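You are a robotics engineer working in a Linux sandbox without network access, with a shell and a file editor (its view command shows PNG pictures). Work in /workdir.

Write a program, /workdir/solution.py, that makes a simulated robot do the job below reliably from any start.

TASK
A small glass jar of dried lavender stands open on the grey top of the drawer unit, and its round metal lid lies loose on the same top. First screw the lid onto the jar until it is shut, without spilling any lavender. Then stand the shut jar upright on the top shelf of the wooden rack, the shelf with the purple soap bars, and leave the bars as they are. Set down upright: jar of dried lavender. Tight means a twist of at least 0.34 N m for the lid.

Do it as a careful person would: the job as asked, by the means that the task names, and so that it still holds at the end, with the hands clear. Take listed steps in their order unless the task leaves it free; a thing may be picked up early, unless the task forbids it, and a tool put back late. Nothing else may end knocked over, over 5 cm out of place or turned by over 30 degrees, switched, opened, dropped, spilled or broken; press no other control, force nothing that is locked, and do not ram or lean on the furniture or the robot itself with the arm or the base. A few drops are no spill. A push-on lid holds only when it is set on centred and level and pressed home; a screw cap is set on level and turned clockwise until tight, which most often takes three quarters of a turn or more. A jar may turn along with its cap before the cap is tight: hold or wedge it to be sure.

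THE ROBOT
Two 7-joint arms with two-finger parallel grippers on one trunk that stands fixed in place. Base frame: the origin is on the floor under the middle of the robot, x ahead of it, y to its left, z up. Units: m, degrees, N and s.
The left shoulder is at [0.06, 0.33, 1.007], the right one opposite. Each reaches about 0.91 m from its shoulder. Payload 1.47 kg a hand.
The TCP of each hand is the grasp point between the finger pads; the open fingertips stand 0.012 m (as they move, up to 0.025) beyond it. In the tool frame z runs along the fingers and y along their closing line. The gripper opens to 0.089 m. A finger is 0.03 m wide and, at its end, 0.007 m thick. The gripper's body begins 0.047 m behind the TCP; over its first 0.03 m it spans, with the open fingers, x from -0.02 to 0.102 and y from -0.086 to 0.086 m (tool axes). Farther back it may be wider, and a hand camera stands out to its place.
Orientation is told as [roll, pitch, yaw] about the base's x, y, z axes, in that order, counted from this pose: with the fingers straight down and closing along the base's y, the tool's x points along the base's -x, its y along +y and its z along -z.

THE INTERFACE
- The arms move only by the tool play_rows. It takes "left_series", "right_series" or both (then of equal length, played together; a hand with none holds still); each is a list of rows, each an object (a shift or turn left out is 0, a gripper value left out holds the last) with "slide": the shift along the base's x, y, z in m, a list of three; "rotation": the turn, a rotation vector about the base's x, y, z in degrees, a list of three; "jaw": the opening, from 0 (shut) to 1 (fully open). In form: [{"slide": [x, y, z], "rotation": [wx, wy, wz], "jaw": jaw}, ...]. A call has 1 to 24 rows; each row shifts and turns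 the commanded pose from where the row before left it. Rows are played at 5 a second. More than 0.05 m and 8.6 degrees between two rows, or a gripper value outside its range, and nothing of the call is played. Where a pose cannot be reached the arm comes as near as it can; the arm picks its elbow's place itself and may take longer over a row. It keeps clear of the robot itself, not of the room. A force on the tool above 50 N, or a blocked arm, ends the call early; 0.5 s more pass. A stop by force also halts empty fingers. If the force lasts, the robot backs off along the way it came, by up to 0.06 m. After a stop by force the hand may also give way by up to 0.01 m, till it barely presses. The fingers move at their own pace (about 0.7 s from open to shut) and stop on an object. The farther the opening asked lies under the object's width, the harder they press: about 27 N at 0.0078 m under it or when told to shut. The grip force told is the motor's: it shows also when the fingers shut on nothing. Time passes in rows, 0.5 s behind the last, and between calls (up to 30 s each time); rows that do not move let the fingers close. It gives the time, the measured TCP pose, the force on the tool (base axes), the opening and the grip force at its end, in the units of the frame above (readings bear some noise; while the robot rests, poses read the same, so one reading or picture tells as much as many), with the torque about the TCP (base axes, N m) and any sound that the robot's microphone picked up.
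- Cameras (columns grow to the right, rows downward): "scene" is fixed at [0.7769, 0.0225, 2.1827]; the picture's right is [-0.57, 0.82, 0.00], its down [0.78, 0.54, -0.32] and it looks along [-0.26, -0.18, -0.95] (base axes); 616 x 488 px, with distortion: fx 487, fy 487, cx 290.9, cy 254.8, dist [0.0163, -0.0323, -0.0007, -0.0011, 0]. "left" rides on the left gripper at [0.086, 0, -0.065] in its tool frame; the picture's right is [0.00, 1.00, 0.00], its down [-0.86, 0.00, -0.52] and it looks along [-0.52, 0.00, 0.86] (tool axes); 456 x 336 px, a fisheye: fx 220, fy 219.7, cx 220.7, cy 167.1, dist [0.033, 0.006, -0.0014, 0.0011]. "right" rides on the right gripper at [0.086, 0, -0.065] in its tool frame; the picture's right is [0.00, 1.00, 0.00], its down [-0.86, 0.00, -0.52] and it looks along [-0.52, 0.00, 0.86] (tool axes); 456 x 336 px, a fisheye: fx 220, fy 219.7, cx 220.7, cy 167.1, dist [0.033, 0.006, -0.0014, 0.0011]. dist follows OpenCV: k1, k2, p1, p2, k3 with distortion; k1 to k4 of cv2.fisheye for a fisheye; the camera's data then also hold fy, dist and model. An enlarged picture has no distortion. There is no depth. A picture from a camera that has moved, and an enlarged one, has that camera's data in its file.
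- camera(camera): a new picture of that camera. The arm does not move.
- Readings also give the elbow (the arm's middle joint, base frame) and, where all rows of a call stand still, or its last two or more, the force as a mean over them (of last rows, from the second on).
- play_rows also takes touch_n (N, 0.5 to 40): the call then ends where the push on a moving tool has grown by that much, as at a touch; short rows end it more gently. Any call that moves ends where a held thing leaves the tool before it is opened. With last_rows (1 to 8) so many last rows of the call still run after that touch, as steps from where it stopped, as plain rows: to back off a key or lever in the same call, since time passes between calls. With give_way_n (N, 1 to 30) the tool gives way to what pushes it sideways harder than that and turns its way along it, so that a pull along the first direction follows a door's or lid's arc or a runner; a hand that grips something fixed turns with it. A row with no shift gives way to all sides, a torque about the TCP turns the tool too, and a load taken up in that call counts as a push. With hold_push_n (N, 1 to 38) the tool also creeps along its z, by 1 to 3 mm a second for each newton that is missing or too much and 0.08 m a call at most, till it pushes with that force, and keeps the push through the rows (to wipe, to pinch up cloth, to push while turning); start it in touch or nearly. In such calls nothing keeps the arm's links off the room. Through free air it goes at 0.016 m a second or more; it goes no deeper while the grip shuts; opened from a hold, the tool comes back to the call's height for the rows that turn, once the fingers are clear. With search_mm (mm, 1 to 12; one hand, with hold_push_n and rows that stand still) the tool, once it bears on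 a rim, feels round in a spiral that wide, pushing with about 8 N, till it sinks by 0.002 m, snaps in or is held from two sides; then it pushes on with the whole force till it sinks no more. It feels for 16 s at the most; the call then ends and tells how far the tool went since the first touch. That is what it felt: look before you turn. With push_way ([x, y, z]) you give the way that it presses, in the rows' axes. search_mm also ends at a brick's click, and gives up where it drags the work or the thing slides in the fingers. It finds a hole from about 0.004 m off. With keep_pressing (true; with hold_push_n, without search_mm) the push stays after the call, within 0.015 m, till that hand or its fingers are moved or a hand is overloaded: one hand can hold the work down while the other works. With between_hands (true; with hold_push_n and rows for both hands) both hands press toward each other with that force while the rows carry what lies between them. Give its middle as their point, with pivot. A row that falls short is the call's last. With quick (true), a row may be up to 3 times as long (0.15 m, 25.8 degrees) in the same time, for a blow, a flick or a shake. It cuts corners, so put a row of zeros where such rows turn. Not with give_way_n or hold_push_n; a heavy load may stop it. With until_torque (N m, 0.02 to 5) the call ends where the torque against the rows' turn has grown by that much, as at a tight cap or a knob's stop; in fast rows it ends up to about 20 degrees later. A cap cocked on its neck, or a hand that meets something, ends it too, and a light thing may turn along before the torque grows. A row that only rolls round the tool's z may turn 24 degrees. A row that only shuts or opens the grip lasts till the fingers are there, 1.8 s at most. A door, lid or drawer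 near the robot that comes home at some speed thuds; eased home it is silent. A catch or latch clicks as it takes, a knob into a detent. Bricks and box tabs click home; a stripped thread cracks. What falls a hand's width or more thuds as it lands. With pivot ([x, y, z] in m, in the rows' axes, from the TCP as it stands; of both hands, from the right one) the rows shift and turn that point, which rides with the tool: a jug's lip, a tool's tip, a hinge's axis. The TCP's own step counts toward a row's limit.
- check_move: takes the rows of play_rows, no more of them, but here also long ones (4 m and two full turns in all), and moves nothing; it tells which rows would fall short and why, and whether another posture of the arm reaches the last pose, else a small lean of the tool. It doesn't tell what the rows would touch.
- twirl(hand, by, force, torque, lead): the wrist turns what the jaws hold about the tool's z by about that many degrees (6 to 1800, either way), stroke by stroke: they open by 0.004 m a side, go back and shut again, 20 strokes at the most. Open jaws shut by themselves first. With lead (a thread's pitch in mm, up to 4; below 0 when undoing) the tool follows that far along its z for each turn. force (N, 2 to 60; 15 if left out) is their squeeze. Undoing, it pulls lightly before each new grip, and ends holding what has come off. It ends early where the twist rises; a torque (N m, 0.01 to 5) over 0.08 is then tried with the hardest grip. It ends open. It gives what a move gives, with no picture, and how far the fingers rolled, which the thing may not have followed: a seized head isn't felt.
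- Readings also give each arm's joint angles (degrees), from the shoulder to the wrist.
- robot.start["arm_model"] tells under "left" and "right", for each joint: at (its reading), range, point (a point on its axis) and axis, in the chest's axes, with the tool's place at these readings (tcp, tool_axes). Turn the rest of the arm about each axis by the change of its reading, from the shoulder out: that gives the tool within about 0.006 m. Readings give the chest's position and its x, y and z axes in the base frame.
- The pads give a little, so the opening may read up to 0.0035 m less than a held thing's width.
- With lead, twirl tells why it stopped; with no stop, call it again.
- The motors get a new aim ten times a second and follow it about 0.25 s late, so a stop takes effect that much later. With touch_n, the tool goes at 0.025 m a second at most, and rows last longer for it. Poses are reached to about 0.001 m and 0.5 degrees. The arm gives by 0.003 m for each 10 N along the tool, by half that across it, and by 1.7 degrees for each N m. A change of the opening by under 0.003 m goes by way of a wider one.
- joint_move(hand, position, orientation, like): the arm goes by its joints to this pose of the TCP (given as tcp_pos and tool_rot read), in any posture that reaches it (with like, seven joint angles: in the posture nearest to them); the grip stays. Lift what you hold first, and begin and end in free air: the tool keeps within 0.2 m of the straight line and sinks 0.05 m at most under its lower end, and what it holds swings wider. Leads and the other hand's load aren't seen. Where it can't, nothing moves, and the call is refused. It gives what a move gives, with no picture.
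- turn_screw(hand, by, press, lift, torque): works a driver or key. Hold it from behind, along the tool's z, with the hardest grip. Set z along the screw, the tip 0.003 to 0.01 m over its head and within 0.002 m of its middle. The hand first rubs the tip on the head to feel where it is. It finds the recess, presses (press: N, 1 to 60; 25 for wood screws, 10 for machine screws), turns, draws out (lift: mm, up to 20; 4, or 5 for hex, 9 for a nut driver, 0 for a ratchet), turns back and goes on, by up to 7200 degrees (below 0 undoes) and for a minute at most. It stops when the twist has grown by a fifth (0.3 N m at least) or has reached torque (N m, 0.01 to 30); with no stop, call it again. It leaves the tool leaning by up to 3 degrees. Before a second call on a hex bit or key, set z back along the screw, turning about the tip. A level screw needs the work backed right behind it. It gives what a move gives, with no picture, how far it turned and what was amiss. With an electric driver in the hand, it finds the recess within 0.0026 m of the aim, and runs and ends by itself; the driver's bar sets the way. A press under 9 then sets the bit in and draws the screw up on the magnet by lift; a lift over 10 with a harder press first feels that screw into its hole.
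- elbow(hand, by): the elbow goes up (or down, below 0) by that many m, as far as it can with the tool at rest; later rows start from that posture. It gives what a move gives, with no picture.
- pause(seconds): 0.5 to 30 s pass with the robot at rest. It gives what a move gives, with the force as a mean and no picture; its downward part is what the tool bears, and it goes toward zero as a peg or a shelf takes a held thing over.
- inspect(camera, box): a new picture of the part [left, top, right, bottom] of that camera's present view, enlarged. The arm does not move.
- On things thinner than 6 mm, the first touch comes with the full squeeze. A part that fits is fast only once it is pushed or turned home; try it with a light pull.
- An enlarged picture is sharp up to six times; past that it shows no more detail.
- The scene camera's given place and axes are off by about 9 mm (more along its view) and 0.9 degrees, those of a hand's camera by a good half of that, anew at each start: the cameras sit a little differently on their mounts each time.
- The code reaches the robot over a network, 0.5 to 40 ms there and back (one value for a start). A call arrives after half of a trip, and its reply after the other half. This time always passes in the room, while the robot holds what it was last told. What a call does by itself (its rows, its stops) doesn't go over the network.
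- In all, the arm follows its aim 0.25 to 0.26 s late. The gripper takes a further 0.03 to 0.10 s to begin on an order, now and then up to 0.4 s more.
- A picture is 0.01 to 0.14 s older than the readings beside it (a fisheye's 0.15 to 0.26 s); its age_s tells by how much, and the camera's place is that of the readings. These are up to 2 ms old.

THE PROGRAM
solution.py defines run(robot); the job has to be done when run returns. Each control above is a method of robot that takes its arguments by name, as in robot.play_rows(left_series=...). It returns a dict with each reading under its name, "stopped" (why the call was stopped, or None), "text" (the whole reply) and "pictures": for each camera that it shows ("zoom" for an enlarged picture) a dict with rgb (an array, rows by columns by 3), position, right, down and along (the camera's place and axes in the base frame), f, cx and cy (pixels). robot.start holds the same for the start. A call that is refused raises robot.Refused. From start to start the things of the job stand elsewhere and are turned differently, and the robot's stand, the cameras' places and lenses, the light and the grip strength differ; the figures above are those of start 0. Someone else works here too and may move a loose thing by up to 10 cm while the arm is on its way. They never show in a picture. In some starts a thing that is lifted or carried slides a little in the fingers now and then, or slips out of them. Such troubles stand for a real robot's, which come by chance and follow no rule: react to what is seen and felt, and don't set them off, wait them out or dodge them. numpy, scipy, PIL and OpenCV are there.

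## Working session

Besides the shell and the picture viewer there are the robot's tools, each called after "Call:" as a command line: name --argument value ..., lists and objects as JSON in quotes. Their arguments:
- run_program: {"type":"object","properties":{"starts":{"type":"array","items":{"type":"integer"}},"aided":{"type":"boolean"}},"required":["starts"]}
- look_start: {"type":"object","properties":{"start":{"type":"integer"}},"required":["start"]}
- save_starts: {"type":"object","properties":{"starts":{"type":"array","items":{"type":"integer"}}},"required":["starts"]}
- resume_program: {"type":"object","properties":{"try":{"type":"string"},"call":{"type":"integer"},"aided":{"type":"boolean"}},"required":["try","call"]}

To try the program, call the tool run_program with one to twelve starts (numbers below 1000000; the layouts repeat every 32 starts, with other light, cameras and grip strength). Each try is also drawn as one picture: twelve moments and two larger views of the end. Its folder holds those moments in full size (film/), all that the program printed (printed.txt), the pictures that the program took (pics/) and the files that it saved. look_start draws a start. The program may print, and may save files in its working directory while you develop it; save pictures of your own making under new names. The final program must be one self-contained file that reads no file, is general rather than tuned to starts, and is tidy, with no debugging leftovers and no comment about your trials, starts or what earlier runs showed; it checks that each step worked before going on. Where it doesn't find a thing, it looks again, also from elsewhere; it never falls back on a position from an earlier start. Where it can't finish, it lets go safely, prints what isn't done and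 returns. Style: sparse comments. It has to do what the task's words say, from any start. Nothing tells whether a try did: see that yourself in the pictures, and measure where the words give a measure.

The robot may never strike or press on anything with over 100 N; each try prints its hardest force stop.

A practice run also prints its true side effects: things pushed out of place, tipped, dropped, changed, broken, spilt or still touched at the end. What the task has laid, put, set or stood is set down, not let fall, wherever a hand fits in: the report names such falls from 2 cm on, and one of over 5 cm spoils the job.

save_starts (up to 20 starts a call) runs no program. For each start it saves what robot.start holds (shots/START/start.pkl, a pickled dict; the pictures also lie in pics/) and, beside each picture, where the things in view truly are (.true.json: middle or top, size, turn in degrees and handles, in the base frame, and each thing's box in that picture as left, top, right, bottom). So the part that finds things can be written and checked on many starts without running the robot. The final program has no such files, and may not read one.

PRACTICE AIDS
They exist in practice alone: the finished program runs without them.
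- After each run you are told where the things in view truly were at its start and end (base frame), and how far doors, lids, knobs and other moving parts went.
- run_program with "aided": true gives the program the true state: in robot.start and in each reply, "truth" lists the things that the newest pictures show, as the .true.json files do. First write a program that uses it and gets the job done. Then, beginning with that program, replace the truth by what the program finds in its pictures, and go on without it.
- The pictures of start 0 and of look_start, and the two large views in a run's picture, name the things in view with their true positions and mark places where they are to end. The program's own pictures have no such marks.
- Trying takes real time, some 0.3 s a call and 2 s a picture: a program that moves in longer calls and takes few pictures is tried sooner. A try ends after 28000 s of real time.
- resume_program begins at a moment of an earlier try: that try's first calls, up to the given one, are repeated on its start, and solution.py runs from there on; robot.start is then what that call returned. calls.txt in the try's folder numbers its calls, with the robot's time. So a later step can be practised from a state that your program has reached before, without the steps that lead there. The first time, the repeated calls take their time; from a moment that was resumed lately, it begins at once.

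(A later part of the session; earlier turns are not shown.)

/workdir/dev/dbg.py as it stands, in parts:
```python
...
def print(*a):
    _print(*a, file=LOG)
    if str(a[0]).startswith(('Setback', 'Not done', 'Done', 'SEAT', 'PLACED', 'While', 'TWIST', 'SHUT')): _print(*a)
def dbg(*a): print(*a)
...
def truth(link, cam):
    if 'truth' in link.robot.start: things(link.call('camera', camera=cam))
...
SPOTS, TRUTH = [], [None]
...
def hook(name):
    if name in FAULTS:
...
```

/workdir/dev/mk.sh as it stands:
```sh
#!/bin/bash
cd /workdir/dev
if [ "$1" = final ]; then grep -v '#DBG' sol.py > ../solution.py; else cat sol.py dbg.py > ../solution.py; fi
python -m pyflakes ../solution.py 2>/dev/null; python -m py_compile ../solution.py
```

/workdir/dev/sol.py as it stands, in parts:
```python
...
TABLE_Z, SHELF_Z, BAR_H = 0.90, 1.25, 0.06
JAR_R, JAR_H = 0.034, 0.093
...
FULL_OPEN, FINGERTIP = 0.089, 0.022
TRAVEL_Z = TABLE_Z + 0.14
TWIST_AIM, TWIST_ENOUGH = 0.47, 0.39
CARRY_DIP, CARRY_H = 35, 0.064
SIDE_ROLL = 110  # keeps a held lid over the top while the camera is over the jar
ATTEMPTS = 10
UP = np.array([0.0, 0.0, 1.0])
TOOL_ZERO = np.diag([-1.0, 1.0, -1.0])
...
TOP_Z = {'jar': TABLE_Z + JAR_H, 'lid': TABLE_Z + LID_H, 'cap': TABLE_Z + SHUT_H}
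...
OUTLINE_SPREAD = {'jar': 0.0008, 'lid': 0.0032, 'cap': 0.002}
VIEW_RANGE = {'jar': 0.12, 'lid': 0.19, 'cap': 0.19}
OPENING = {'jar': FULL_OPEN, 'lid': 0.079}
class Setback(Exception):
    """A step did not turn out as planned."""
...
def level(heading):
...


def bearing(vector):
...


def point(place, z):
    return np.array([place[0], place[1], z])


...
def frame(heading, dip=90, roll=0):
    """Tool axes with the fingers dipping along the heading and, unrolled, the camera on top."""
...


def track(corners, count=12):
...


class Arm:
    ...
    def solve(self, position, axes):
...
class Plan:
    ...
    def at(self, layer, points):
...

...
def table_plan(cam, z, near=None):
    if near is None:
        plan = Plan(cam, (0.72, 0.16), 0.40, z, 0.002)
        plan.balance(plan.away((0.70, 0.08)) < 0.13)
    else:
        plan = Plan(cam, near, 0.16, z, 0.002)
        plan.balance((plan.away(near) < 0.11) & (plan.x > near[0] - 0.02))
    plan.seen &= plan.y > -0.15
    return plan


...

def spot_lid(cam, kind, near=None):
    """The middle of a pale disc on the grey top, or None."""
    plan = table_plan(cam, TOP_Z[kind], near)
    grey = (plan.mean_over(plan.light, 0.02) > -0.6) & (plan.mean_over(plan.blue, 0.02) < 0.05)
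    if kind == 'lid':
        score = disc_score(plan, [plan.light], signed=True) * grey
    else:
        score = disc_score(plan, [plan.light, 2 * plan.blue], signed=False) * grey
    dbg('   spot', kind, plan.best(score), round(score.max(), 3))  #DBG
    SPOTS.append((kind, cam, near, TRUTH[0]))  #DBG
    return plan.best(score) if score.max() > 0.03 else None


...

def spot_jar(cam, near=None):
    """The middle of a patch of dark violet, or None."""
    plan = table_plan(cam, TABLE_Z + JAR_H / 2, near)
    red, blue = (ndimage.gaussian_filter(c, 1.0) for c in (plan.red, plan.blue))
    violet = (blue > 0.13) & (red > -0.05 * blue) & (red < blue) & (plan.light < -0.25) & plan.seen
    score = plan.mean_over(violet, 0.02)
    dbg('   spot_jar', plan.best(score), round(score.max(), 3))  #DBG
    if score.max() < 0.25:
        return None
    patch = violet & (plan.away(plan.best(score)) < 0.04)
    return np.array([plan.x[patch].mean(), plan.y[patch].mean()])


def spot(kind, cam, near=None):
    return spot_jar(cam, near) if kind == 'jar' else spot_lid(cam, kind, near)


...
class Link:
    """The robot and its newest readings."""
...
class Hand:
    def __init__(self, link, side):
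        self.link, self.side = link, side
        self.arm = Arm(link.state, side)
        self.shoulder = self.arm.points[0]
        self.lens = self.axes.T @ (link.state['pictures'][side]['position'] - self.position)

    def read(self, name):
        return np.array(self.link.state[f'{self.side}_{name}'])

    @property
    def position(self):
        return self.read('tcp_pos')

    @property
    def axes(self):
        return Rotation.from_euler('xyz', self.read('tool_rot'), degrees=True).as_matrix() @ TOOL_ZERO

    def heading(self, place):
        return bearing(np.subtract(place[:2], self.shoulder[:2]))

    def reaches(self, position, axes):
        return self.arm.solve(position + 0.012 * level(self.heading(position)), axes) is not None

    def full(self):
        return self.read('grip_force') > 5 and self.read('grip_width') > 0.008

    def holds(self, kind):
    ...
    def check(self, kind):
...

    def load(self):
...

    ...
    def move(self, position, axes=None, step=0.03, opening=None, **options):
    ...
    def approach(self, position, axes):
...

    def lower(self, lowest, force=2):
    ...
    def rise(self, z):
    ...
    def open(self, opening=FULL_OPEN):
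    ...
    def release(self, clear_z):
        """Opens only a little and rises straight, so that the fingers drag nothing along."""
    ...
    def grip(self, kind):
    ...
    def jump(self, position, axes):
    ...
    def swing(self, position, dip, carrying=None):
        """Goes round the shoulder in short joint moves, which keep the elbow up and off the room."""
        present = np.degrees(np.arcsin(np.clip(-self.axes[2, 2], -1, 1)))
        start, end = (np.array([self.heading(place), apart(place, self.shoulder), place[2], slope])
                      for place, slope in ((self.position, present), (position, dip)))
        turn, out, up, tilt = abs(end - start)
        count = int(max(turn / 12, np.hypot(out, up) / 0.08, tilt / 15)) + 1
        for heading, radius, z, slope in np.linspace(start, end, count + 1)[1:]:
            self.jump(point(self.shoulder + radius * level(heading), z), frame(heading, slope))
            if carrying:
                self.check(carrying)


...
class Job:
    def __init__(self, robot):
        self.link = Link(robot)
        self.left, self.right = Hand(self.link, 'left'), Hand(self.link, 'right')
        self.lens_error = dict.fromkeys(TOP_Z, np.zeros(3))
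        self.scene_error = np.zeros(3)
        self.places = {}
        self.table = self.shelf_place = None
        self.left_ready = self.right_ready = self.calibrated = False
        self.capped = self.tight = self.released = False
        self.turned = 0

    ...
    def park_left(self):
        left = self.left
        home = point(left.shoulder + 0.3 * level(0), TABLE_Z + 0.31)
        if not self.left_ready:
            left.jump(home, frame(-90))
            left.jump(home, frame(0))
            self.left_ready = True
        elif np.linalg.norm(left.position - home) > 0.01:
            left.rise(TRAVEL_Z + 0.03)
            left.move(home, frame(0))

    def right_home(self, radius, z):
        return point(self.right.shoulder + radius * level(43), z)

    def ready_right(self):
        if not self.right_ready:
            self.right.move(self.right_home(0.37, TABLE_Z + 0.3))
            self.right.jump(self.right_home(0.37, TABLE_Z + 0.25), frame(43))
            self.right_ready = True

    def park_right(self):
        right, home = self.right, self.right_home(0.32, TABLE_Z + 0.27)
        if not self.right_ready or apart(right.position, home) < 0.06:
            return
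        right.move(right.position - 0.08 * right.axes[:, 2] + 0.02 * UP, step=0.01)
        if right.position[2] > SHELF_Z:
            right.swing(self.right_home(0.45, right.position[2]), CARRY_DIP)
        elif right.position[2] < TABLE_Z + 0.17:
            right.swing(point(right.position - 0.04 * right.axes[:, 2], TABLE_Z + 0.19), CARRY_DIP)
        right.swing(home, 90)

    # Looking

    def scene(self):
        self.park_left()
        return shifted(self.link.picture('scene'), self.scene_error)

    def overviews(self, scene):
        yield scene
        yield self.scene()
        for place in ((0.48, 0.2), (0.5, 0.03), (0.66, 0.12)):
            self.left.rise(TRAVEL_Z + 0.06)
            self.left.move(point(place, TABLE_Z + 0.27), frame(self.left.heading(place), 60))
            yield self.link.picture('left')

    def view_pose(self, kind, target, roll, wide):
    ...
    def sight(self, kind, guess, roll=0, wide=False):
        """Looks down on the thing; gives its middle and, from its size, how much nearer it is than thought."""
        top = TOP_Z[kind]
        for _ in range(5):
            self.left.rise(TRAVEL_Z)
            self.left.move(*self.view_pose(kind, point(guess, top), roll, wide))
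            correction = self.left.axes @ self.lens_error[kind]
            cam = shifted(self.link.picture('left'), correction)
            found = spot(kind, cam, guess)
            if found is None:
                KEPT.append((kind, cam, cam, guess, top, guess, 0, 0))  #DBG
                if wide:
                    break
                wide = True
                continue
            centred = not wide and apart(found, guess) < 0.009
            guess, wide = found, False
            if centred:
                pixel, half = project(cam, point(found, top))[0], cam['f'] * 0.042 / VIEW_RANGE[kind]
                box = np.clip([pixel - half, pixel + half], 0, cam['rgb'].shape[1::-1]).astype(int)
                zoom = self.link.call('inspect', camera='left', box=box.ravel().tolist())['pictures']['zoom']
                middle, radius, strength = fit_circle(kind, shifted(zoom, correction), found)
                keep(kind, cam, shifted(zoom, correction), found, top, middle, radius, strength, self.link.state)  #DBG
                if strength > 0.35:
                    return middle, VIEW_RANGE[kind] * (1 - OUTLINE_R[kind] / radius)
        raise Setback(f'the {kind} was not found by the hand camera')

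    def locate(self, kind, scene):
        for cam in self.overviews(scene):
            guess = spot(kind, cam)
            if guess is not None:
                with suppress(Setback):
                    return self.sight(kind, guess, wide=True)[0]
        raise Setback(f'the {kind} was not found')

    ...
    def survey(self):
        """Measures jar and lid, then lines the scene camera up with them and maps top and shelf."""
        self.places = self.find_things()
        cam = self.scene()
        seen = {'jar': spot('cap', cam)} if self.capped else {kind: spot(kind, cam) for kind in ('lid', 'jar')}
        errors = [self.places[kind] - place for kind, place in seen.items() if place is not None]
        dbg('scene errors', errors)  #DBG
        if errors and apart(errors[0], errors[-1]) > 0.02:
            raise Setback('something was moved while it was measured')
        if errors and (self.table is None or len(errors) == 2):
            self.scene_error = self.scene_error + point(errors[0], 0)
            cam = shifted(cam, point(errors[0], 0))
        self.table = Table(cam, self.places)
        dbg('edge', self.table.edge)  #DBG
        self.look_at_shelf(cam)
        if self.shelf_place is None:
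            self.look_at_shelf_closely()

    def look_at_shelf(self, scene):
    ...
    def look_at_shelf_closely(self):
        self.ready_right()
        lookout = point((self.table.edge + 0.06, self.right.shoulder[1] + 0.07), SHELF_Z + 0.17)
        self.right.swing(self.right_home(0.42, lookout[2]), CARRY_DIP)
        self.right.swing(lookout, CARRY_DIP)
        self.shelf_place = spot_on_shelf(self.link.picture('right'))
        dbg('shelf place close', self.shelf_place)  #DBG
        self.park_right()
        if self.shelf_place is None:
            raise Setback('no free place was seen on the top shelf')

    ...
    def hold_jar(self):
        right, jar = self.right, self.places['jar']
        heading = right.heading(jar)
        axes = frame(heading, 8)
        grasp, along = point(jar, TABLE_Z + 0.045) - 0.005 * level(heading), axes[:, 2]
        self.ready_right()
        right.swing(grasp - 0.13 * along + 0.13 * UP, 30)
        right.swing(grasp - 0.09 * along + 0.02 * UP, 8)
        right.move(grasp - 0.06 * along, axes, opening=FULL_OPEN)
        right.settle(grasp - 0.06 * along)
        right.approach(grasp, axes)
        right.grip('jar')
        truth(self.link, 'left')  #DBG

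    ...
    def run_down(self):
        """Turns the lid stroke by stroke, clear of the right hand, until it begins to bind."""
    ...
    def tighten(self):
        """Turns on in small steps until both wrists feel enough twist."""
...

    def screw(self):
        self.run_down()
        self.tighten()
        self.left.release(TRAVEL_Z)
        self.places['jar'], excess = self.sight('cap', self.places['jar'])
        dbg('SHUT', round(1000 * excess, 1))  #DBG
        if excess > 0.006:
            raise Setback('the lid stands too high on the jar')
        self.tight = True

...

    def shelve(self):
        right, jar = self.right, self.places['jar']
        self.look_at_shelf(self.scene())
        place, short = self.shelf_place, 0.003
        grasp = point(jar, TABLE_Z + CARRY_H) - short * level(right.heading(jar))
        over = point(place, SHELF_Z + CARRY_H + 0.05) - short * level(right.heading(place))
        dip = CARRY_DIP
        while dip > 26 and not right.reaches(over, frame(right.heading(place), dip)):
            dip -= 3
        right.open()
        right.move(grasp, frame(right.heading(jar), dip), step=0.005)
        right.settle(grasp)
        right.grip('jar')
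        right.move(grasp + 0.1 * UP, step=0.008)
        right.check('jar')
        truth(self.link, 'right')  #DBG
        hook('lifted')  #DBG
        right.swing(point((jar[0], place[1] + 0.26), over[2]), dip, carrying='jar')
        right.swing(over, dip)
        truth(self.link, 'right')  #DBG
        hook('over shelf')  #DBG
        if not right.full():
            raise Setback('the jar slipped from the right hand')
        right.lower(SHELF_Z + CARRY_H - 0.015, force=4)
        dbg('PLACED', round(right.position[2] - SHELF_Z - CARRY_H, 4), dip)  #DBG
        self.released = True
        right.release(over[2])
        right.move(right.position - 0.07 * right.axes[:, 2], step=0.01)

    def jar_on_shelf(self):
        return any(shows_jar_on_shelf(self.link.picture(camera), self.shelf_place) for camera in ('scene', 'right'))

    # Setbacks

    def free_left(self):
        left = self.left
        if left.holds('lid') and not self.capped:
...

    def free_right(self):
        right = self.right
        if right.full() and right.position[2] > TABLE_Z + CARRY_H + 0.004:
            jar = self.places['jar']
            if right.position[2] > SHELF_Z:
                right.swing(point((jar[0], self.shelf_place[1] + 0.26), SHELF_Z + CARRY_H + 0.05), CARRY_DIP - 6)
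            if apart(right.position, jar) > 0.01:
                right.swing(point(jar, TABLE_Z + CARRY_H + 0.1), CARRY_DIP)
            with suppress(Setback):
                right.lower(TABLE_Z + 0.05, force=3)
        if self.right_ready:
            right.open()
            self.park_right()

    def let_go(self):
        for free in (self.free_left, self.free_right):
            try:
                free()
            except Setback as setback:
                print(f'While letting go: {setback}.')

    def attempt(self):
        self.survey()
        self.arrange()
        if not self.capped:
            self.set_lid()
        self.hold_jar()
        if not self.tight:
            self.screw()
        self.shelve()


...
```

```bash
cd /workdir/dev; cp sol.py sol_v3.py; python - <<'E'
s=open('sol.py').read()
def rep(a,b,n=1):
    global s
    assert s.count(a)==n,(a,s.count(a))
    s=s.replace(a,b)
rep("""CARRY_DIP, CARRY_H = 35, 0.064
""","""CARRY_H = 0.064
""")
rep("ATTEMPTS = 10","ATTEMPTS = 12")
rep("""VIEW_RANGE =""","""OUTLINE_STRENGTH = {'jar': 0.5, 'lid': 0.65, 'cap': 0.73}
VIEW_RANGE =""")
rep("if strength > 0.35:","if strength > OUTLINE_STRENGTH[kind]:")
rep("""    plan.seen &= plan.y > -0.15
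    return plan
""","""    plan.seen &= (plan.y > -0.15) & (plan.y < 0.47) & (plan.x > 0.36)
    return plan
""")
rep('''def spot_lid(cam, kind, near=None):
    """The middle of a pale disc on the grey top, or None."""
    plan = table_plan(cam, TOP_Z[kind], near)
''','''def spot_lid(plan, kind):
    """The middle of a pale disc on the grey top, or None."""
''')
rep("""    SPOTS.append((kind, cam, near, TRUTH[0]))  #DBG
""","")
rep('''def spot_jar(cam, near=None):
    """The middle of a patch of dark violet, or None."""
    plan = table_plan(cam, TABLE_Z + JAR_H / 2, near)
''','''def spot_jar(plan):
    """The middle of a patch of dark violet, or None."""
''')
rep("""def spot(kind, cam, near=None):
    return spot_jar(cam, near) if kind == 'jar' else spot_lid(cam, kind, near)
""","""def spot(kind, cam, table, near=None):
    SPOTS.append((kind, cam, near, TRUTH[0], table))  #DBG
    plan = table_plan(cam, TABLE_Z + JAR_H / 2 if kind == 'jar' else TOP_Z[kind], near)
    if table:
        plan.seen &= plan.x > table.edge - 0.01
        if kind == 'cap':
            plan.seen &= table.plan.at(table.clear, np.stack([plan.x, plan.y], -1)) > 0
    return spot_jar(plan) if kind == 'jar' else spot_lid(plan, kind)
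""")
rep("found = spot(kind, cam, guess)","found = spot(kind, cam, self.table, guess)")
rep("guess = spot(kind, cam)","guess = spot(kind, cam, self.table)")
rep("""        seen = {'jar': spot('cap', cam)} if self.capped else {kind: spot(kind, cam) for kind in ('lid', 'jar')}
""","""        seen = {kind: spot('cap' if self.capped else kind, cam, self.table) for kind in self.places}
""")
rep("""            left.move(home, frame(0))

""","""            left.move(home, frame(0))
            if abs(left.read('joint angles')[2]) > 45:
                left.jump(home, frame(0))

""")
a=s.index("    def right_home("); b=s.index("    # Looking")
s=s[:a]+'''    def ready_right(self):
        right = self.right
        if not self.right_ready:
            right.move(right.around(RIGHT_LANE, 0.37, TABLE_Z + 0.3))
            right.jump(right.around(RIGHT_LANE, 0.37, TABLE_Z + 0.25), frame(RIGHT_LANE))
            self.right_ready = True

    def withdraw_right(self):
        right, heading = self.right, self.right.heading(self.right.position)
        right.open()
        right.move(right.position - 0.08 * level(heading) + 0.02 * UP, step=0.01)
        right.swing(right.around(heading, 0.45, TABLE_Z + 0.18), 20)

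    def park_right(self):
        right = self.right
        if not self.right_ready:
            return
        if right.position[2] > SHELF_Z:
            right.rise(SHELF_Z + 0.11)
            right.move(right.position - 0.06 * right.axes[:, 2], step=0.01)
            right.swing(right.around(RIGHT_LANE, 0.45, right.position[2]), 50)
        elif right.dip < 20:
            self.withdraw_right()
        else:
            right.rise(TRAVEL_Z)
        right.swing(right.around(RIGHT_LANE, 0.37, TABLE_Z + 0.25), 90)
        right.move(right.around(RIGHT_LANE, 0.37, TABLE_Z + 0.3), TOOL_ZERO)
        right.move(right.rest)
        self.right_ready = False

'''+s[b:]
rep("""SIDE_ROLL = 110""","""RIGHT_LANE = 43  # heading from the right shoulder that passes clear of the rack
SIDE_ROLL = 110""")
rep("""        self.shoulder = self.arm.points[0]
""","""        self.shoulder, self.rest = self.arm.points[0], self.position
""")
rep("""    def heading(self, place):
        return bearing(np.subtract(place[:2], self.shoulder[:2]))
""","""    @property
    def dip(self):
        return np.degrees(np.arcsin(np.clip(-self.axes[2, 2], -1, 1)))

    def heading(self, place):
        return bearing(np.subtract(place[:2], self.shoulder[:2]))

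    def around(self, heading, radius, z):
        return point(self.shoulder + radius * level(heading), z)
""")
rep("""        present = np.degrees(np.arcsin(np.clip(-self.axes[2, 2], -1, 1)))
""","")
rep("((self.position, present), (position, dip))","((self.position, self.dip), (position, dip))")
rep("self.jump(point(self.shoulder + radius * level(heading), z), frame(heading, slope))","self.jump(self.around(heading, radius, z), frame(heading, slope))")
rep("home = point(left.shoulder + 0.3 * level(0), TABLE_Z + 0.31)","home = left.around(0, 0.3, TABLE_Z + 0.31)")
rep("""        self.right.swing(self.right_home(0.42, lookout[2]), CARRY_DIP)
        self.right.swing(lookout, CARRY_DIP)
""","""        self.right.swing(self.right.around(RIGHT_LANE, 0.42, lookout[2]), 35)
        self.right.swing(lookout, 35)
""")
rep("""        right.swing(grasp - 0.13 * along + 0.13 * UP, 30)
""","""        right.swing(right.around(heading, 0.45, TABLE_Z + 0.18), 20)
""")
rep("""    def screw(self):
        self.run_down()
        self.tighten()
        self.left.release(TRAVEL_Z)
""","""    def screw(self):
        self.hold_jar()
        self.run_down()
        self.tighten()
        self.left.release(TRAVEL_Z)
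        self.withdraw_right()
""")
rep("""        self.hold_jar()
        if not self.tight:
""","""        if not self.tight:
""")
a=s.index("    def shelve(self):"); b=s.index("    def jar_on_shelf")
s=s[:a]+'''    def shelve(self):
        right, jar = self.right, self.places['jar']
        self.look_at_shelf(self.scene())
        place, short = self.shelf_place, 0.003
        grasp = point(jar, TABLE_Z + CARRY_H) - short * level(right.heading(jar))
        over = point(place, SHELF_Z + CARRY_H + 0.05) - short * level(right.heading(place))
        way = [grasp + 0.1 * UP, point((jar[0], place[1] + 0.26), over[2]), over]
        # As steep as the arm allows: a flat hand would lift through a singular posture.
        dip = 59
        while dip > 26 and not all(right.reaches(p + 0.01 * UP, frame(right.heading(p), dip)) for p in way):
            dip -= 3
        self.ready_right()
        right.swing(way[0] + 0.03 * UP, dip)
        right.move(grasp + 0.065 * UP, opening=FULL_OPEN)
        right.approach(grasp, frame(right.heading(jar), dip))
        right.grip('jar')
        self.way_back = []
        right.move(way[0], step=0.008)
        right.check('jar')
        truth(self.link, 'right')  #DBG
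        hook('lifted')  #DBG
        self.way_back = way[:1]
        right.swing(way[1], dip, carrying='jar')
        self.way_back = way[1::-1]
        right.swing(over, dip)
        truth(self.link, 'right')  #DBG
        hook('over shelf')  #DBG
        if not right.full():
            raise Setback('the jar slipped from the right hand')
        right.lower(SHELF_Z + CARRY_H - 0.015, force=4)
        dbg('PLACED', round(right.position[2] - SHELF_Z - CARRY_H, 4), dip)  #DBG
        self.released = True
        right.release(over[2])
        right.move(right.position - 0.07 * level(right.heading(place)) + 0.02 * UP, step=0.01)

'''+s[b:]
a=s.index("    def free_right(self):"); b=s.index("    def attempt")
s=s[:a]+'''    def free_right(self):
        right = self.right
        if right.full() and right.dip > 20:
            if right.position[2] > SHELF_Z:
                right.rise(SHELF_Z + CARRY_H + 0.05)
            while self.way_back:
                right.swing(self.way_back[0], right.dip)
                del self.way_back[0]
            with suppress(Setback):
                right.lower(TABLE_Z + 0.045, force=3)
            right.release(TRAVEL_Z)
        self.park_right()

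    def let_go(self):
        for free in (self.free_left, self.free_right):
            for _ in range(3):
                try:
                    free()
                    break
                except Setback as setback:
                    print(f'While letting go: {setback}.')

'''+s[b:]
rep("""        self.places = {}
""","""        self.places, self.way_back = {}, []
""")
open('sol.py','w').write(s)
E
./mk.sh; grep -n "CARRY_DIP\|right_home" sol.py
cat > sg.py <<'E'
import pickle
exec('\n'.join(l for l in open('sol.py').read().split('\n') if '#DBG' not in l))
st=pickle.load(open('../shots/0/start.pkl','rb'))
class R: start=st
right=Hand(Link(R),'right'); arm=right.arm
for dx in (0,0.05,0.1,0.15,0.2):
  for y in (0.075,0.16,0.25):
    jar=np.array([0.448+dx,y]); place=np.array([0.555+dx,-0.237])
    grasp = point(jar, TABLE_Z + CARRY_H); over=point(place,SHELF_Z+CARRY_H+0.05)
    way = [grasp + 0.1 * UP, point((jar[0], place[1] + 0.26), over[2]), over]
    dip=59
    while dip > 26 and not all(right.reaches(p + 0.01 * UP, frame(right.heading(p), dip)) for p in way): dip-=3
    P=track([grasp]+way,6)
    Q=[arm.solve(p,frame(right.heading(p),dip)) for p in P]
    if any(q is None for q in Q): print(dx,y,dip,'None',[q is None for q in Q]); continue
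    Q=np.array(Q); q=arm.solve(way[0]+0.03*UP,frame(right.heading(jar),dip))
    print(dx,y,'dip',dip,'min hyp',np.hypot(Q[:,1],Q[:,5]).min().round(),'min q4',Q[:,3].min().round(), 'hover', None if q is None else q.round())
E
python sg.py
```

```text
0 0.075 dip 59 min hyp 19.0 min q4 54.0 hover [ 46.  -6.  -0. 115.   0.  40.  -0.]
0 0.16 dip 59 min hyp 25.0 min q4 54.0 hover [ 52.   6.   0. 101.   0.  42.  -0.]
0 0.25 dip 59 min hyp 37.0 min q4 54.0 hover [56. 21. -0. 81. -0. 47. -0.]
0.05 0.075 dip 56 min hyp 16.0 min q4 49.0 hover [ 43.  -1.  -0. 111.   0.  36.  -0.]
0.05 0.16 dip 56 min hyp 25.0 min q4 49.0 hover [48. 11.  0. 97.  0. 39. -0.]
0.05 0.25 dip 56 min hyp 39.0 min q4 49.0 hover [53. 26. -0. 76. -0. 45. -0.]
0.1 0.075 dip 50 min hyp 14.0 min q4 51.0 hover [ 40.   4.   0. 109.   0.  27.  -0.]
0.1 0.16 dip 50 min hyp 25.0 min q4 51.0 hover [45. 15.  0. 95.  0. 30. -0.]
0.1 0.25 dip 50 min hyp 39.0 min q4 51.0 hover [50. 29.  0. 74.  0. 37. -0.]
0.15 0.075 dip 41 min hyp 13.0 min q4 57.0 hover [ 37.   9.   0. 109.   0.  13.  -0.]
0.15 0.16 dip 41 min hyp 24.0 min q4 57.0 hover [42. 19.  0. 94.  0. 17. -0.]
0.15 0.25 dip 41 min hyp 35.0 min q4 57.0 hover [47. 33.  0. 74.  0. 24. -0.]
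0.2 0.075 dip 35 min hyp 17.0 min q4 50.0 hover [ 35.  16.   0. 103.   0.   6.  -0.]
0.2 0.16 dip 35 min hyp 25.0 min q4 50.0 hover [40. 26.  0. 89.  0. 10. -0.]
0.2 0.25 dip 35 min hyp 34.0 min q4 50.0 hover [45. 40.  0. 66.  0. 18. -0.]
```

```bash
cd /workdir/dev; sed -i 's/elif right.dip < 20:/elif right.dip < 15:/; s/right.full() and right.dip > 20:/right.full() and right.dip > 15:/' sol.py; ./mk.sh
```

```text
(no output)
```

Call:
run_program --starts '[217,218,219,220,221,222,223]' --aided true

```text
start 217: the program crashed; ended at 207 s after 145 calls; force stops 0; side effects: none; picture: runs/029_start217/film.png
truly, at the start (base frame, m): jar of lavender middle [0.51, 0.153, 0.946], turned 22.0 degrees; top shelf of the curing rack top [0.69, -0.325, 1.25], turned -90.0 degrees; lavender soap bar middle [0.502, -0.36, 1.281], turned -95.0 degrees; lavender soap bar middle [0.573, -0.361, 1.281], turned -90.0 degrees; charcoal swirl soap bar middle [0.506, -0.358, 1.031], turned -91.0 degrees; charcoal swirl soap bar middle [0.5, -0.247, 1.031], turned -92.0 degrees; charcoal swirl soap bar middle [0.58, -0.36, 1.031], turned -85.0 degrees; charcoal swirl soap bar middle [0.572, -0.247, 1.031], turned -84.0 degrees; lavender soap bar middle [0.647, -0.254, 1.281], turned -95.0 degrees; round charcoal soap middle [0.49, 0.343, 0.912], turned -20.0 degrees; round charcoal soap middle [0.49, 0.427, 0.912], turned -90.0 degrees; charcoal swirl soap bar middle [0.649, -0.254, 1.031], turned -87.0 degrees; round charcoal soap middle [0.57, 0.335, 0.912], turned 120.0 degrees; lavender soap bar middle [0.73, -0.36, 1.281], turned -90.0 degrees; round charcoal soap middle [0.57, 0.419, 0.912], turned 50.0 degrees; lavender soap bar middle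 [0.726, -0.253, 1.281], turned -93.0 degrees
truly, at the end (base frame, m): jar of lavender middle [0.555, -0.23, 1.296], turned -26.0 degrees; top shelf of the curing rack top [0.69, -0.325, 1.25], turned -90.0 degrees; lid middle [0.555, -0.23, 1.339], turned 30.0 degrees; lavender soap bar middle [0.502, -0.36, 1.281], turned -95.0 degrees; lavender soap bar middle [0.573, -0.361, 1.281], turned -90.0 degrees; lavender soap bar middle [0.647, -0.254, 1.281], turned -95.0 degrees; lavender soap bar middle [0.726, -0.253, 1.281], turned -93.0 degrees; lavender soap bar middle [0.73, -0.36, 1.281], turned -90.0 degrees; round charcoal soap middle [0.49, 0.343, 0.912], turned -20.0 degrees; lavender soap bar middle [0.795, -0.25, 1.281], turned -88.0 degrees; round charcoal soap middle [0.49, 0.427, 0.912], turned -90.0 degrees; charcoal swirl soap bar middle [0.5, -0.247, 1.031], turned -92.0 degrees; lavender soap bar middle [0.81, -0.36, 1.28], turned -90.0 degrees; round charcoal soap middle [0.57, 0.335, 0.912], turned 120.0 degrees; charcoal swirl soap bar middle [0.572, -0.247, 1.031], turned -84.0 degrees; charcoal swirl soap bar middle [0.506, -0.358, 1.031], turned -91.0 degrees
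truly, parts that move: top base unit drawer slides from 0 (shut) to 475 (open) mm: 0 at the start, 0 to 0 on the way, 0 at the end; second base unit drawer slides from 0 (shut) to 475 (open) mm: 0 at the start, 0 to 0 on the way, 0 at the end
SEAT 0 -8.3
TWIST 0.48 249
SHUT 0.7
PLACED 0.0006 59
Traceback (most recent call last):
  File "solution.py", line 992, in run
    pickle.dump(KEPT, open('looks.pkl', 'wb')); pickle.dump(SPOTS, open('spots.pkl', 'wb'))  #DBG
                                                ~~~~~~~~~~~^^^^^^^^^^^^^^^^^^^^^^^^^^^^^^^^
_pickle.PicklingError: Can't pickle <class '<run_path>.Table'>: import of module '<run_path>' failed

start 218: the program crashed; ended at 227 s after 163 calls; force stops 0; side effects: none; picture: runs/029_start218/film.png
truly, at the start (base frame, m): jar of lavender middle [0.435, 0.122, 0.946], turned -136.0 degrees; top shelf of the curing rack top [0.69, -0.325, 1.25], turned -90.0 degrees; lavender soap bar middle [0.502, -0.36, 1.281], turned -95.0 degrees; lavender soap bar middle [0.573, -0.361, 1.281], turned -90.0 degrees; charcoal swirl soap bar middle [0.506, -0.358, 1.031], turned -91.0 degrees; charcoal swirl soap bar middle [0.5, -0.247, 1.031], turned -92.0 degrees; charcoal swirl soap bar middle [0.58, -0.36, 1.031], turned -85.0 degrees; charcoal swirl soap bar middle [0.572, -0.247, 1.031], turned -84.0 degrees; lavender soap bar middle [0.647, -0.254, 1.281], turned -95.0 degrees; round charcoal soap middle [0.49, 0.362, 0.912], turned -20.0 degrees; round charcoal soap middle [0.49, 0.446, 0.912], turned -90.0 degrees; charcoal swirl soap bar middle [0.649, -0.254, 1.031], turned -87.0 degrees; round charcoal soap middle [0.57, 0.354, 0.912], turned 120.0 degrees; lavender soap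 bar middle [0.73, -0.36, 1.281], turned -90.0 degrees; lavender soap bar middle [0.726, -0.253, 1.281], turned -93.0 degrees; round charcoal soap middle [0.57, 0.438, 0.912], turned 50.0 degrees
truly, at the end (base frame, m): jar of lavender middle [0.563, -0.229, 1.296], turned 177.0 degrees; top shelf of the curing rack top [0.69, -0.325, 1.25], turned -90.0 degrees; lid middle [0.563, -0.229, 1.339], turned 25.0 degrees; lavender soap bar middle [0.502, -0.36, 1.281], turned -95.0 degrees; lavender soap bar middle [0.573, -0.361, 1.281], turned -90.0 degrees; lavender soap bar middle [0.647, -0.254, 1.281], turned -95.0 degrees; lavender soap bar middle [0.726, -0.253, 1.281], turned -93.0 degrees; lavender soap bar middle [0.73, -0.36, 1.281], turned -90.0 degrees; lavender soap bar middle [0.795, -0.25, 1.281], turned -88.0 degrees; round charcoal soap middle [0.49, 0.362, 0.912], turned -20.0 degrees; round charcoal soap middle [0.49, 0.446, 0.912], turned -90.0 degrees; charcoal swirl soap bar middle [0.5, -0.247, 1.031], turned -92.0 degrees; lavender soap bar middle [0.81, -0.36, 1.28], turned -90.0 degrees; round charcoal soap middle [0.57, 0.354, 0.912], turned 120.0 degrees; charcoal swirl soap bar middle [0.572, -0.247, 1.031], turned -84.0 degrees; charcoal swirl soap bar middle [0.506, -0.358, 1.031], turned -91.0 degrees
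truly, parts that move: top base unit drawer slides from 0 (shut) to 475 (open) mm: 0 at the start, 0 to 0 on the way, 0 at the end; second base unit drawer slides from 0 (shut) to 475 (open) mm: 0 at the start, 0 to 0 on the way, 0 at the end
SEAT 0 -13.1
TWIST 0.54 249
SHUT 1.3
PLACED 0.0025 59
Traceback (most recent call last):
  File "solution.py", line 992, in run
    pickle.dump(KEPT, open('looks.pkl', 'wb')); pickle.dump(SPOTS, open('spots.pkl', 'wb'))  #DBG
                                                ~~~~~~~~~~~^^^^^^^^^^^^^^^^^^^^^^^^^^^^^^^^
_pickle.PicklingError: Can't pickle <class '<run_path>.Table'>: import of module '<run_path>' failed

start 219: the program crashed; ended at 229 s after 159 calls; force stops 0; side effects: none; picture: runs/029_start219/film.png
truly, at the start (base frame, m): jar of lavender middle [0.716, 0.19, 0.946], turned -150.0 degrees; top shelf of the curing rack top [0.69, -0.325, 1.25], turned -90.0 degrees; lavender soap bar middle [0.502, -0.36, 1.281], turned -95.0 degrees; lavender soap bar middle [0.573, -0.361, 1.281], turned -90.0 degrees; charcoal swirl soap bar middle [0.506, -0.358, 1.031], turned -91.0 degrees; charcoal swirl soap bar middle [0.5, -0.247, 1.031], turned -92.0 degrees; charcoal swirl soap bar middle [0.58, -0.36, 1.031], turned -85.0 degrees; charcoal swirl soap bar middle [0.572, -0.247, 1.031], turned -84.0 degrees; lavender soap bar middle [0.647, -0.254, 1.281], turned -95.0 degrees; round charcoal soap middle [0.49, 0.361, 0.912], turned -20.0 degrees; round charcoal soap middle [0.49, 0.445, 0.912], turned -90.0 degrees; charcoal swirl soap bar middle [0.649, -0.254, 1.031], turned -87.0 degrees; round charcoal soap middle [0.57, 0.353, 0.912], turned 120.0 degrees; lavender soap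 bar middle [0.73, -0.36, 1.281], turned -90.0 degrees; lavender soap bar middle [0.726, -0.253, 1.281], turned -93.0 degrees; round charcoal soap middle [0.57, 0.437, 0.912], turned 50.0 degrees
truly, at the end (base frame, m): jar of lavender middle [0.553, -0.23, 1.296], turned 166.0 degrees; top shelf of the curing rack top [0.69, -0.325, 1.25], turned -90.0 degrees; lid middle [0.553, -0.23, 1.339], turned 30.0 degrees; lavender soap bar middle [0.502, -0.36, 1.281], turned -95.0 degrees; lavender soap bar middle [0.573, -0.361, 1.281], turned -90.0 degrees; lavender soap bar middle [0.647, -0.254, 1.281], turned -95.0 degrees; lavender soap bar middle [0.726, -0.253, 1.281], turned -93.0 degrees; lavender soap bar middle [0.73, -0.36, 1.281], turned -90.0 degrees; round charcoal soap middle [0.49, 0.361, 0.912], turned -20.0 degrees; lavender soap bar middle [0.795, -0.25, 1.281], turned -88.0 degrees; round charcoal soap middle [0.49, 0.445, 0.912], turned -90.0 degrees; charcoal swirl soap bar middle [0.5, -0.247, 1.031], turned -92.0 degrees; lavender soap bar middle [0.81, -0.36, 1.28], turned -90.0 degrees; round charcoal soap middle [0.57, 0.353, 0.912], turned 120.0 degrees; charcoal swirl soap bar middle [0.572, -0.247, 1.031], turned -84.0 degrees; charcoal swirl soap bar middle [0.506, -0.358, 1.031], turned -91.0 degrees
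truly, parts that move: top base unit drawer slides from 0 (shut) to 475 (open) mm: 0 at the start, 0 to 0 on the way, 0 at the end; second base unit drawer slides from 0 (shut) to 475 (open) mm: 0 at the start, 0 to 0 on the way, 0 at the end
SEAT 0 -8.3
TWIST 0.54 248
SHUT 0.7
PLACED -0.0002 59
Traceback (most recent call last):
  File "solution.py", line 992, in run
    pickle.dump(KEPT, open('looks.pkl', 'wb')); pickle.dump(SPOTS, open('spots.pkl', 'wb'))  #DBG
                                                ~~~~~~~~~~~^^^^^^^^^^^^^^^^^^^^^^^^^^^^^^^^
_pickle.PicklingError: Can't pickle <class '<run_path>.Table'>: import of module '<run_path>' failed

start 220: the program crashed; ended at 334 s after 232 calls; force stops 0; side effects: none; picture: runs/029_start220/film.png
truly, at the start (base frame, m): jar of lavender middle [0.503, 0.147, 0.946], turned -102.0 degrees; top shelf of the curing rack top [0.74, -0.325, 1.25], turned -90.0 degrees; lavender soap bar middle [0.552, -0.36, 1.281], turned -95.0 degrees; lavender soap bar middle [0.623, -0.361, 1.281], turned -90.0 degrees; charcoal swirl soap bar middle [0.556, -0.358, 1.031], turned -91.0 degrees; charcoal swirl soap bar middle [0.55, -0.247, 1.031], turned -92.0 degrees; charcoal swirl soap bar middle [0.63, -0.36, 1.031], turned -85.0 degrees; charcoal swirl soap bar middle [0.622, -0.247, 1.031], turned -84.0 degrees; lavender soap bar middle [0.697, -0.254, 1.281], turned -95.0 degrees; round charcoal soap middle [0.568, 0.306, 0.912], turned -20.0 degrees; round charcoal soap middle [0.568, 0.39, 0.912], turned -90.0 degrees; charcoal swirl soap bar middle [0.699, -0.254, 1.031], turned -87.0 degrees
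truly, at the end (base frame, m): jar of lavender middle [0.601, -0.24, 1.296], turned -131.0 degrees; top shelf of the curing rack top [0.74, -0.325, 1.25], turned -90.0 degrees; lid middle [0.601, -0.24, 1.339], turned 40.0 degrees; lavender soap bar middle [0.552, -0.36, 1.281], turned -95.0 degrees; lavender soap bar middle [0.623, -0.361, 1.281], turned -90.0 degrees; lavender soap bar middle [0.697, -0.254, 1.281], turned -95.0 degrees; lavender soap bar middle [0.776, -0.253, 1.281], turned -93.0 degrees; lavender soap bar middle [0.78, -0.36, 1.281], turned -90.0 degrees; lavender soap bar middle [0.845, -0.25, 1.281], turned -88.0 degrees; charcoal swirl soap bar middle [0.55, -0.247, 1.031], turned -92.0 degrees; lavender soap bar middle [0.86, -0.36, 1.28], turned -90.0 degrees; round charcoal soap middle [0.568, 0.306, 0.912], turned -20.0 degrees; charcoal swirl soap bar middle [0.622, -0.247, 1.031], turned -84.0 degrees; round charcoal soap middle [0.568, 0.39, 0.912], turned -90.0 degrees; charcoal swirl soap bar middle [0.556, -0.358, 1.031], turned -91.0 degrees; charcoal swirl soap bar middle [0.63, -0.36, 1.031], turned -85.0 degrees
truly, parts that move: top base unit drawer slides from 0 (shut) to 475 (open) mm: 0 at the start, 0 to 0 on the way, 0 at the end; second base unit drawer slides from 0 (shut) to 475 (open) mm: 0 at the start, 0 to 0 on the way, 0 at the end
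SEAT 0 -4.5
SEAT slid -13.0
TWIST 0.49 249
SHUT 1.3
Setback: the right hand has no good hold of the jar.
Setback: the right hand has no good hold of the jar.
PLACED 0.0004 56
Traceback (most recent call last):
  File "solution.py", line 992, in run
    pickle.dump(KEPT, open('looks.pkl', 'wb')); pickle.dump(SPOTS, open('spots.pkl', 'wb'))  #DBG
                                                ~~~~~~~~~~~^^^^^^^^^^^^^^^^^^^^^^^^^^^^^^^^
_pickle.PicklingError: Can't pickle <class '<run_path>.Table'>: import of module '<run_path>' failed

start 221: the program crashed; ended at 271 s after 182 calls; force stops 0; side effects: none; picture: runs/029_start221/film.png
truly, at the start (base frame, m): jar of lavender middle [0.709, 0.155, 0.946], turned -170.0 degrees; top shelf of the curing rack top [0.69, -0.325, 1.25], turned -90.0 degrees; lavender soap bar middle [0.502, -0.36, 1.281], turned -95.0 degrees; lavender soap bar middle [0.573, -0.361, 1.281], turned -90.0 degrees; charcoal swirl soap bar middle [0.506, -0.358, 1.031], turned -91.0 degrees; charcoal swirl soap bar middle [0.5, -0.247, 1.031], turned -92.0 degrees; charcoal swirl soap bar middle [0.58, -0.36, 1.031], turned -85.0 degrees; charcoal swirl soap bar middle [0.572, -0.247, 1.031], turned -84.0 degrees; lavender soap bar middle [0.647, -0.254, 1.281], turned -95.0 degrees; round charcoal soap middle [0.49, 0.355, 0.912], turned -20.0 degrees; round charcoal soap middle [0.49, 0.439, 0.912], turned -90.0 degrees; charcoal swirl soap bar middle [0.649, -0.254, 1.031], turned -87.0 degrees; round charcoal soap middle [0.57, 0.347, 0.912], turned 120.0 degrees; lavender soap bar middle [0.73, -0.36, 1.281], turned -90.0 degrees; lavender soap bar middle [0.726, -0.253, 1.281], turned -93.0 degrees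; round charcoal soap middle [0.57, 0.431, 0.912], turned 50.0 degrees
truly, at the end (base frame, m): jar of lavender middle [0.557, -0.233, 1.296], turned 145.0 degrees; top shelf of the curing rack top [0.69, -0.325, 1.25], turned -90.0 degrees; lid middle [0.557, -0.233, 1.339], turned 33.0 degrees; lavender soap bar middle [0.502, -0.36, 1.281], turned -95.0 degrees; lavender soap bar middle [0.573, -0.361, 1.281], turned -90.0 degrees; lavender soap bar middle [0.647, -0.254, 1.281], turned -95.0 degrees; lavender soap bar middle [0.726, -0.253, 1.281], turned -93.0 degrees; lavender soap bar middle [0.73, -0.36, 1.281], turned -90.0 degrees; round charcoal soap middle [0.49, 0.355, 0.912], turned -20.0 degrees; lavender soap bar middle [0.795, -0.25, 1.281], turned -88.0 degrees; round charcoal soap middle [0.49, 0.439, 0.912], turned -90.0 degrees; charcoal swirl soap bar middle [0.5, -0.247, 1.031], turned -92.0 degrees; lavender soap bar middle [0.81, -0.36, 1.28], turned -90.0 degrees; charcoal swirl soap bar middle [0.572, -0.247, 1.031], turned -84.0 degrees; round charcoal soap middle [0.57, 0.347, 0.912], turned 120.0 degrees; charcoal swirl soap bar middle [0.506, -0.358, 1.031], turned -91.0 degrees
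truly, parts that move: top base unit drawer slides from 0 (shut) to 475 (open) mm: 0 at the start, 0 to 0 on the way, 0 at the end; second base unit drawer slides from 0 (shut) to 475 (open) mm: 0 at the start, 0 to 0 on the way, 0 at the end
Setback: the jar touched something while it was carried.
SEAT 0 -8.4
TWIST 0.48 248
SHUT 1.3
PLACED 0.0008 59
Traceback (most recent call last):
  File "solution.py", line 992, in run
    pickle.dump(KEPT, open('looks.pkl', 'wb')); pickle.dump(SPOTS, open('spots.pkl', 'wb'))  #DBG
                                                ~~~~~~~~~~~^^^^^^^^^^^^^^^^^^^^^^^^^^^^^^^^
_pickle.PicklingError: Can't pickle <class '<run_path>.Table'>: import of module '<run_path>' failed

start 222: the program crashed; ended at 244 s after 165 calls; force stops 0; side effects: none; picture: runs/029_start222/film.png
truly, at the start (base frame, m): jar of lavender middle [0.702, 0.103, 0.946], turned -73.0 degrees; top shelf of the curing rack top [0.69, -0.325, 1.25], turned -90.0 degrees; lavender soap bar middle [0.502, -0.36, 1.281], turned -95.0 degrees; lavender soap bar middle [0.573, -0.361, 1.281], turned -90.0 degrees; charcoal swirl soap bar middle [0.506, -0.358, 1.031], turned -91.0 degrees; charcoal swirl soap bar middle [0.5, -0.247, 1.031], turned -92.0 degrees; charcoal swirl soap bar middle [0.58, -0.36, 1.031], turned -85.0 degrees; charcoal swirl soap bar middle [0.572, -0.247, 1.031], turned -84.0 degrees; lavender soap bar middle [0.647, -0.254, 1.281], turned -95.0 degrees; round charcoal soap middle [0.49, 0.355, 0.912], turned -90.0 degrees; round charcoal soap middle [0.49, 0.271, 0.912], turned -20.0 degrees; charcoal swirl soap bar middle [0.649, -0.254, 1.031], turned -87.0 degrees; round charcoal soap middle [0.57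, 0.347, 0.912], turned 50.0 degrees; round charcoal soap middle [0.57, 0.263, 0.912], turned 120.0 degrees; lavender soap bar middle [0.73, -0.36, 1.281], turned -90.0 degrees; lavender soap bar middle [0.726, -0.253, 1.281], turned -93.0 degrees
truly, at the end (base frame, m): jar of lavender middle [0.553, -0.237, 1.296], turned -119.0 degrees; top shelf of the curing rack top [0.69, -0.325, 1.25], turned -90.0 degrees; lid middle [0.553, -0.237, 1.339], turned 32.0 degrees; lavender soap bar middle [0.502, -0.36, 1.281], turned -95.0 degrees; lavender soap bar middle [0.573, -0.361, 1.281], turned -90.0 degrees; lavender soap bar middle [0.647, -0.254, 1.281], turned -95.0 degrees; lavender soap bar middle [0.726, -0.253, 1.281], turned -93.0 degrees; lavender soap bar middle [0.73, -0.36, 1.281], turned -90.0 degrees; round charcoal soap middle [0.49, 0.355, 0.912], turned -90.0 degrees; round charcoal soap middle [0.49, 0.271, 0.912], turned -20.0 degrees; lavender soap bar middle [0.795, -0.25, 1.281], turned -88.0 degrees; charcoal swirl soap bar middle [0.5, -0.247, 1.031], turned -92.0 degrees; lavender soap bar middle [0.81, -0.36, 1.28], turned -90.0 degrees; round charcoal soap middle [0.57, 0.347, 0.912], turned 50.0 degrees; charcoal swirl soap bar middle [0.572, -0.247, 1.031], turned -84.0 degrees; charcoal swirl soap bar middle [0.506, -0.358, 1.031], turned -91.0 degrees
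truly, parts that move: top base unit drawer slides from 0 (shut) to 475 (open) mm: 0 at the start, 0 to 0 on the way, 0 at the end; second base unit drawer slides from 0 (shut) to 475 (open) mm: 0 at the start, 0 to 0 on the way, 0 at the end
SEAT 0 -0.4
SEAT slid -8.7
TWIST 0.49 249
SHUT 2.6
PLACED 0.0 59
Traceback (most recent call last):
  File "solution.py", line 992, in run
    pickle.dump(KEPT, open('looks.pkl', 'wb')); pickle.dump(SPOTS, open('spots.pkl', 'wb'))  #DBG
                                                ~~~~~~~~~~~^^^^^^^^^^^^^^^^^^^^^^^^^^^^^^^^
_pickle.PicklingError: Can't pickle <class '<run_path>.Table'>: import of module '<run_path>' failed

start 223: the program crashed; ended at 312 s after 237 calls; force stops 0; side effects: none; picture: runs/029_start223/film.png
truly, at the start (base frame, m): jar of lavender middle [0.632, 0.127, 0.946], turned -84.0 degrees; top shelf of the curing rack top [0.69, -0.325, 1.25], turned -90.0 degrees; lavender soap bar middle [0.502, -0.36, 1.281], turned -95.0 degrees; lavender soap bar middle [0.573, -0.361, 1.281], turned -90.0 degrees; charcoal swirl soap bar middle [0.506, -0.358, 1.031], turned -91.0 degrees; charcoal swirl soap bar middle [0.5, -0.247, 1.031], turned -92.0 degrees; charcoal swirl soap bar middle [0.58, -0.36, 1.031], turned -85.0 degrees; charcoal swirl soap bar middle [0.572, -0.247, 1.031], turned -84.0 degrees; lavender soap bar middle [0.647, -0.254, 1.281], turned -95.0 degrees; round charcoal soap middle [0.52, 0.306, 0.912], turned -20.0 degrees; round charcoal soap middle [0.52, 0.39, 0.912], turned -90.0 degrees; charcoal swirl soap bar middle [0.649, -0.254, 1.031], turned -87.0 degrees; lavender soap bar middle [0.73, -0.36, 1.281], turned -90.0 degrees; lavender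 soap bar middle [0.726, -0.253, 1.281], turned -93.0 degrees; round charcoal soap middle [0.6, 0.298, 0.912], turned 120.0 degrees; round charcoal soap middle [0.6, 0.382, 0.912], turned 50.0 degrees
truly, at the end (base frame, m): jar of lavender middle [0.456, 0.22, 0.946], turned -83.0 degrees; top shelf of the curing rack top [0.69, -0.325, 1.25], turned -90.0 degrees; lavender soap bar middle [0.502, -0.36, 1.281], turned -95.0 degrees; lavender soap bar middle [0.573, -0.361, 1.281], turned -90.0 degrees; charcoal swirl soap bar middle [0.506, -0.358, 1.031], turned -91.0 degrees; charcoal swirl soap bar middle [0.5, -0.247, 1.031], turned -92.0 degrees; charcoal swirl soap bar middle [0.58, -0.36, 1.031], turned -85.0 degrees; charcoal swirl soap bar middle [0.572, -0.247, 1.031], turned -84.0 degrees; lavender soap bar middle [0.647, -0.254, 1.281], turned -95.0 degrees; round charcoal soap middle [0.52, 0.306, 0.912], turned -20.0 degrees; round charcoal soap middle [0.52, 0.39, 0.912], turned -90.0 degrees; lid middle [0.465, 0.131, 0.907], turned -79.0 degrees; round charcoal soap middle [0.6, 0.298, 0.912], turned 120.0 degrees; round charcoal soap middle [0.6, 0.382, 0.912], turned 50.0 degrees; charcoal swirl soap bar middle [0.649, -0.254, 1.031], turned -87.0 degrees; lavender soap bar middle [0.73, -0.36, 1.281], turned -90.0 degrees
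truly, parts that move: top base unit drawer slides from 0 (shut) to 475 (open) mm: 0 at the start, 0 to 0 on the way, 0 at the end; second base unit drawer slides from 0 (shut) to 475 (open) mm: 0 at the start, 0 to 0 on the way, 0 at the end
Setback: the left hand was stopped: stopped in row 9 (left hand): the held thing left the tool; the commanded pose is now the measured one.
Setback: the lid was not found.
Setback: the lid was not found.
Setback: the left hand felt nothing to set its load on.
Setback: the lid was not found.
Setback: the lid was not found.
Setback: the lid was not found.
Setback: the lid was not found.
Setback: the lid was not found.
Setback: the lid was not found.
Setback: the lid was not found.
Setback: the lid was not found.
Traceback (most recent call last):
  File "solution.py", line 992, in run
    pickle.dump(KEPT, open('looks.pkl', 'wb')); pickle.dump(SPOTS, open('spots.pkl', 'wb'))  #DBG
                                                ~~~~~~~~~~~^^^^^^^^^^^^^^^^^^^^^^^^^^^^^^^^
_pickle.PicklingError: Can't pickle <class '<run_path>.Table'>: import of module '<run_path>' failed
```

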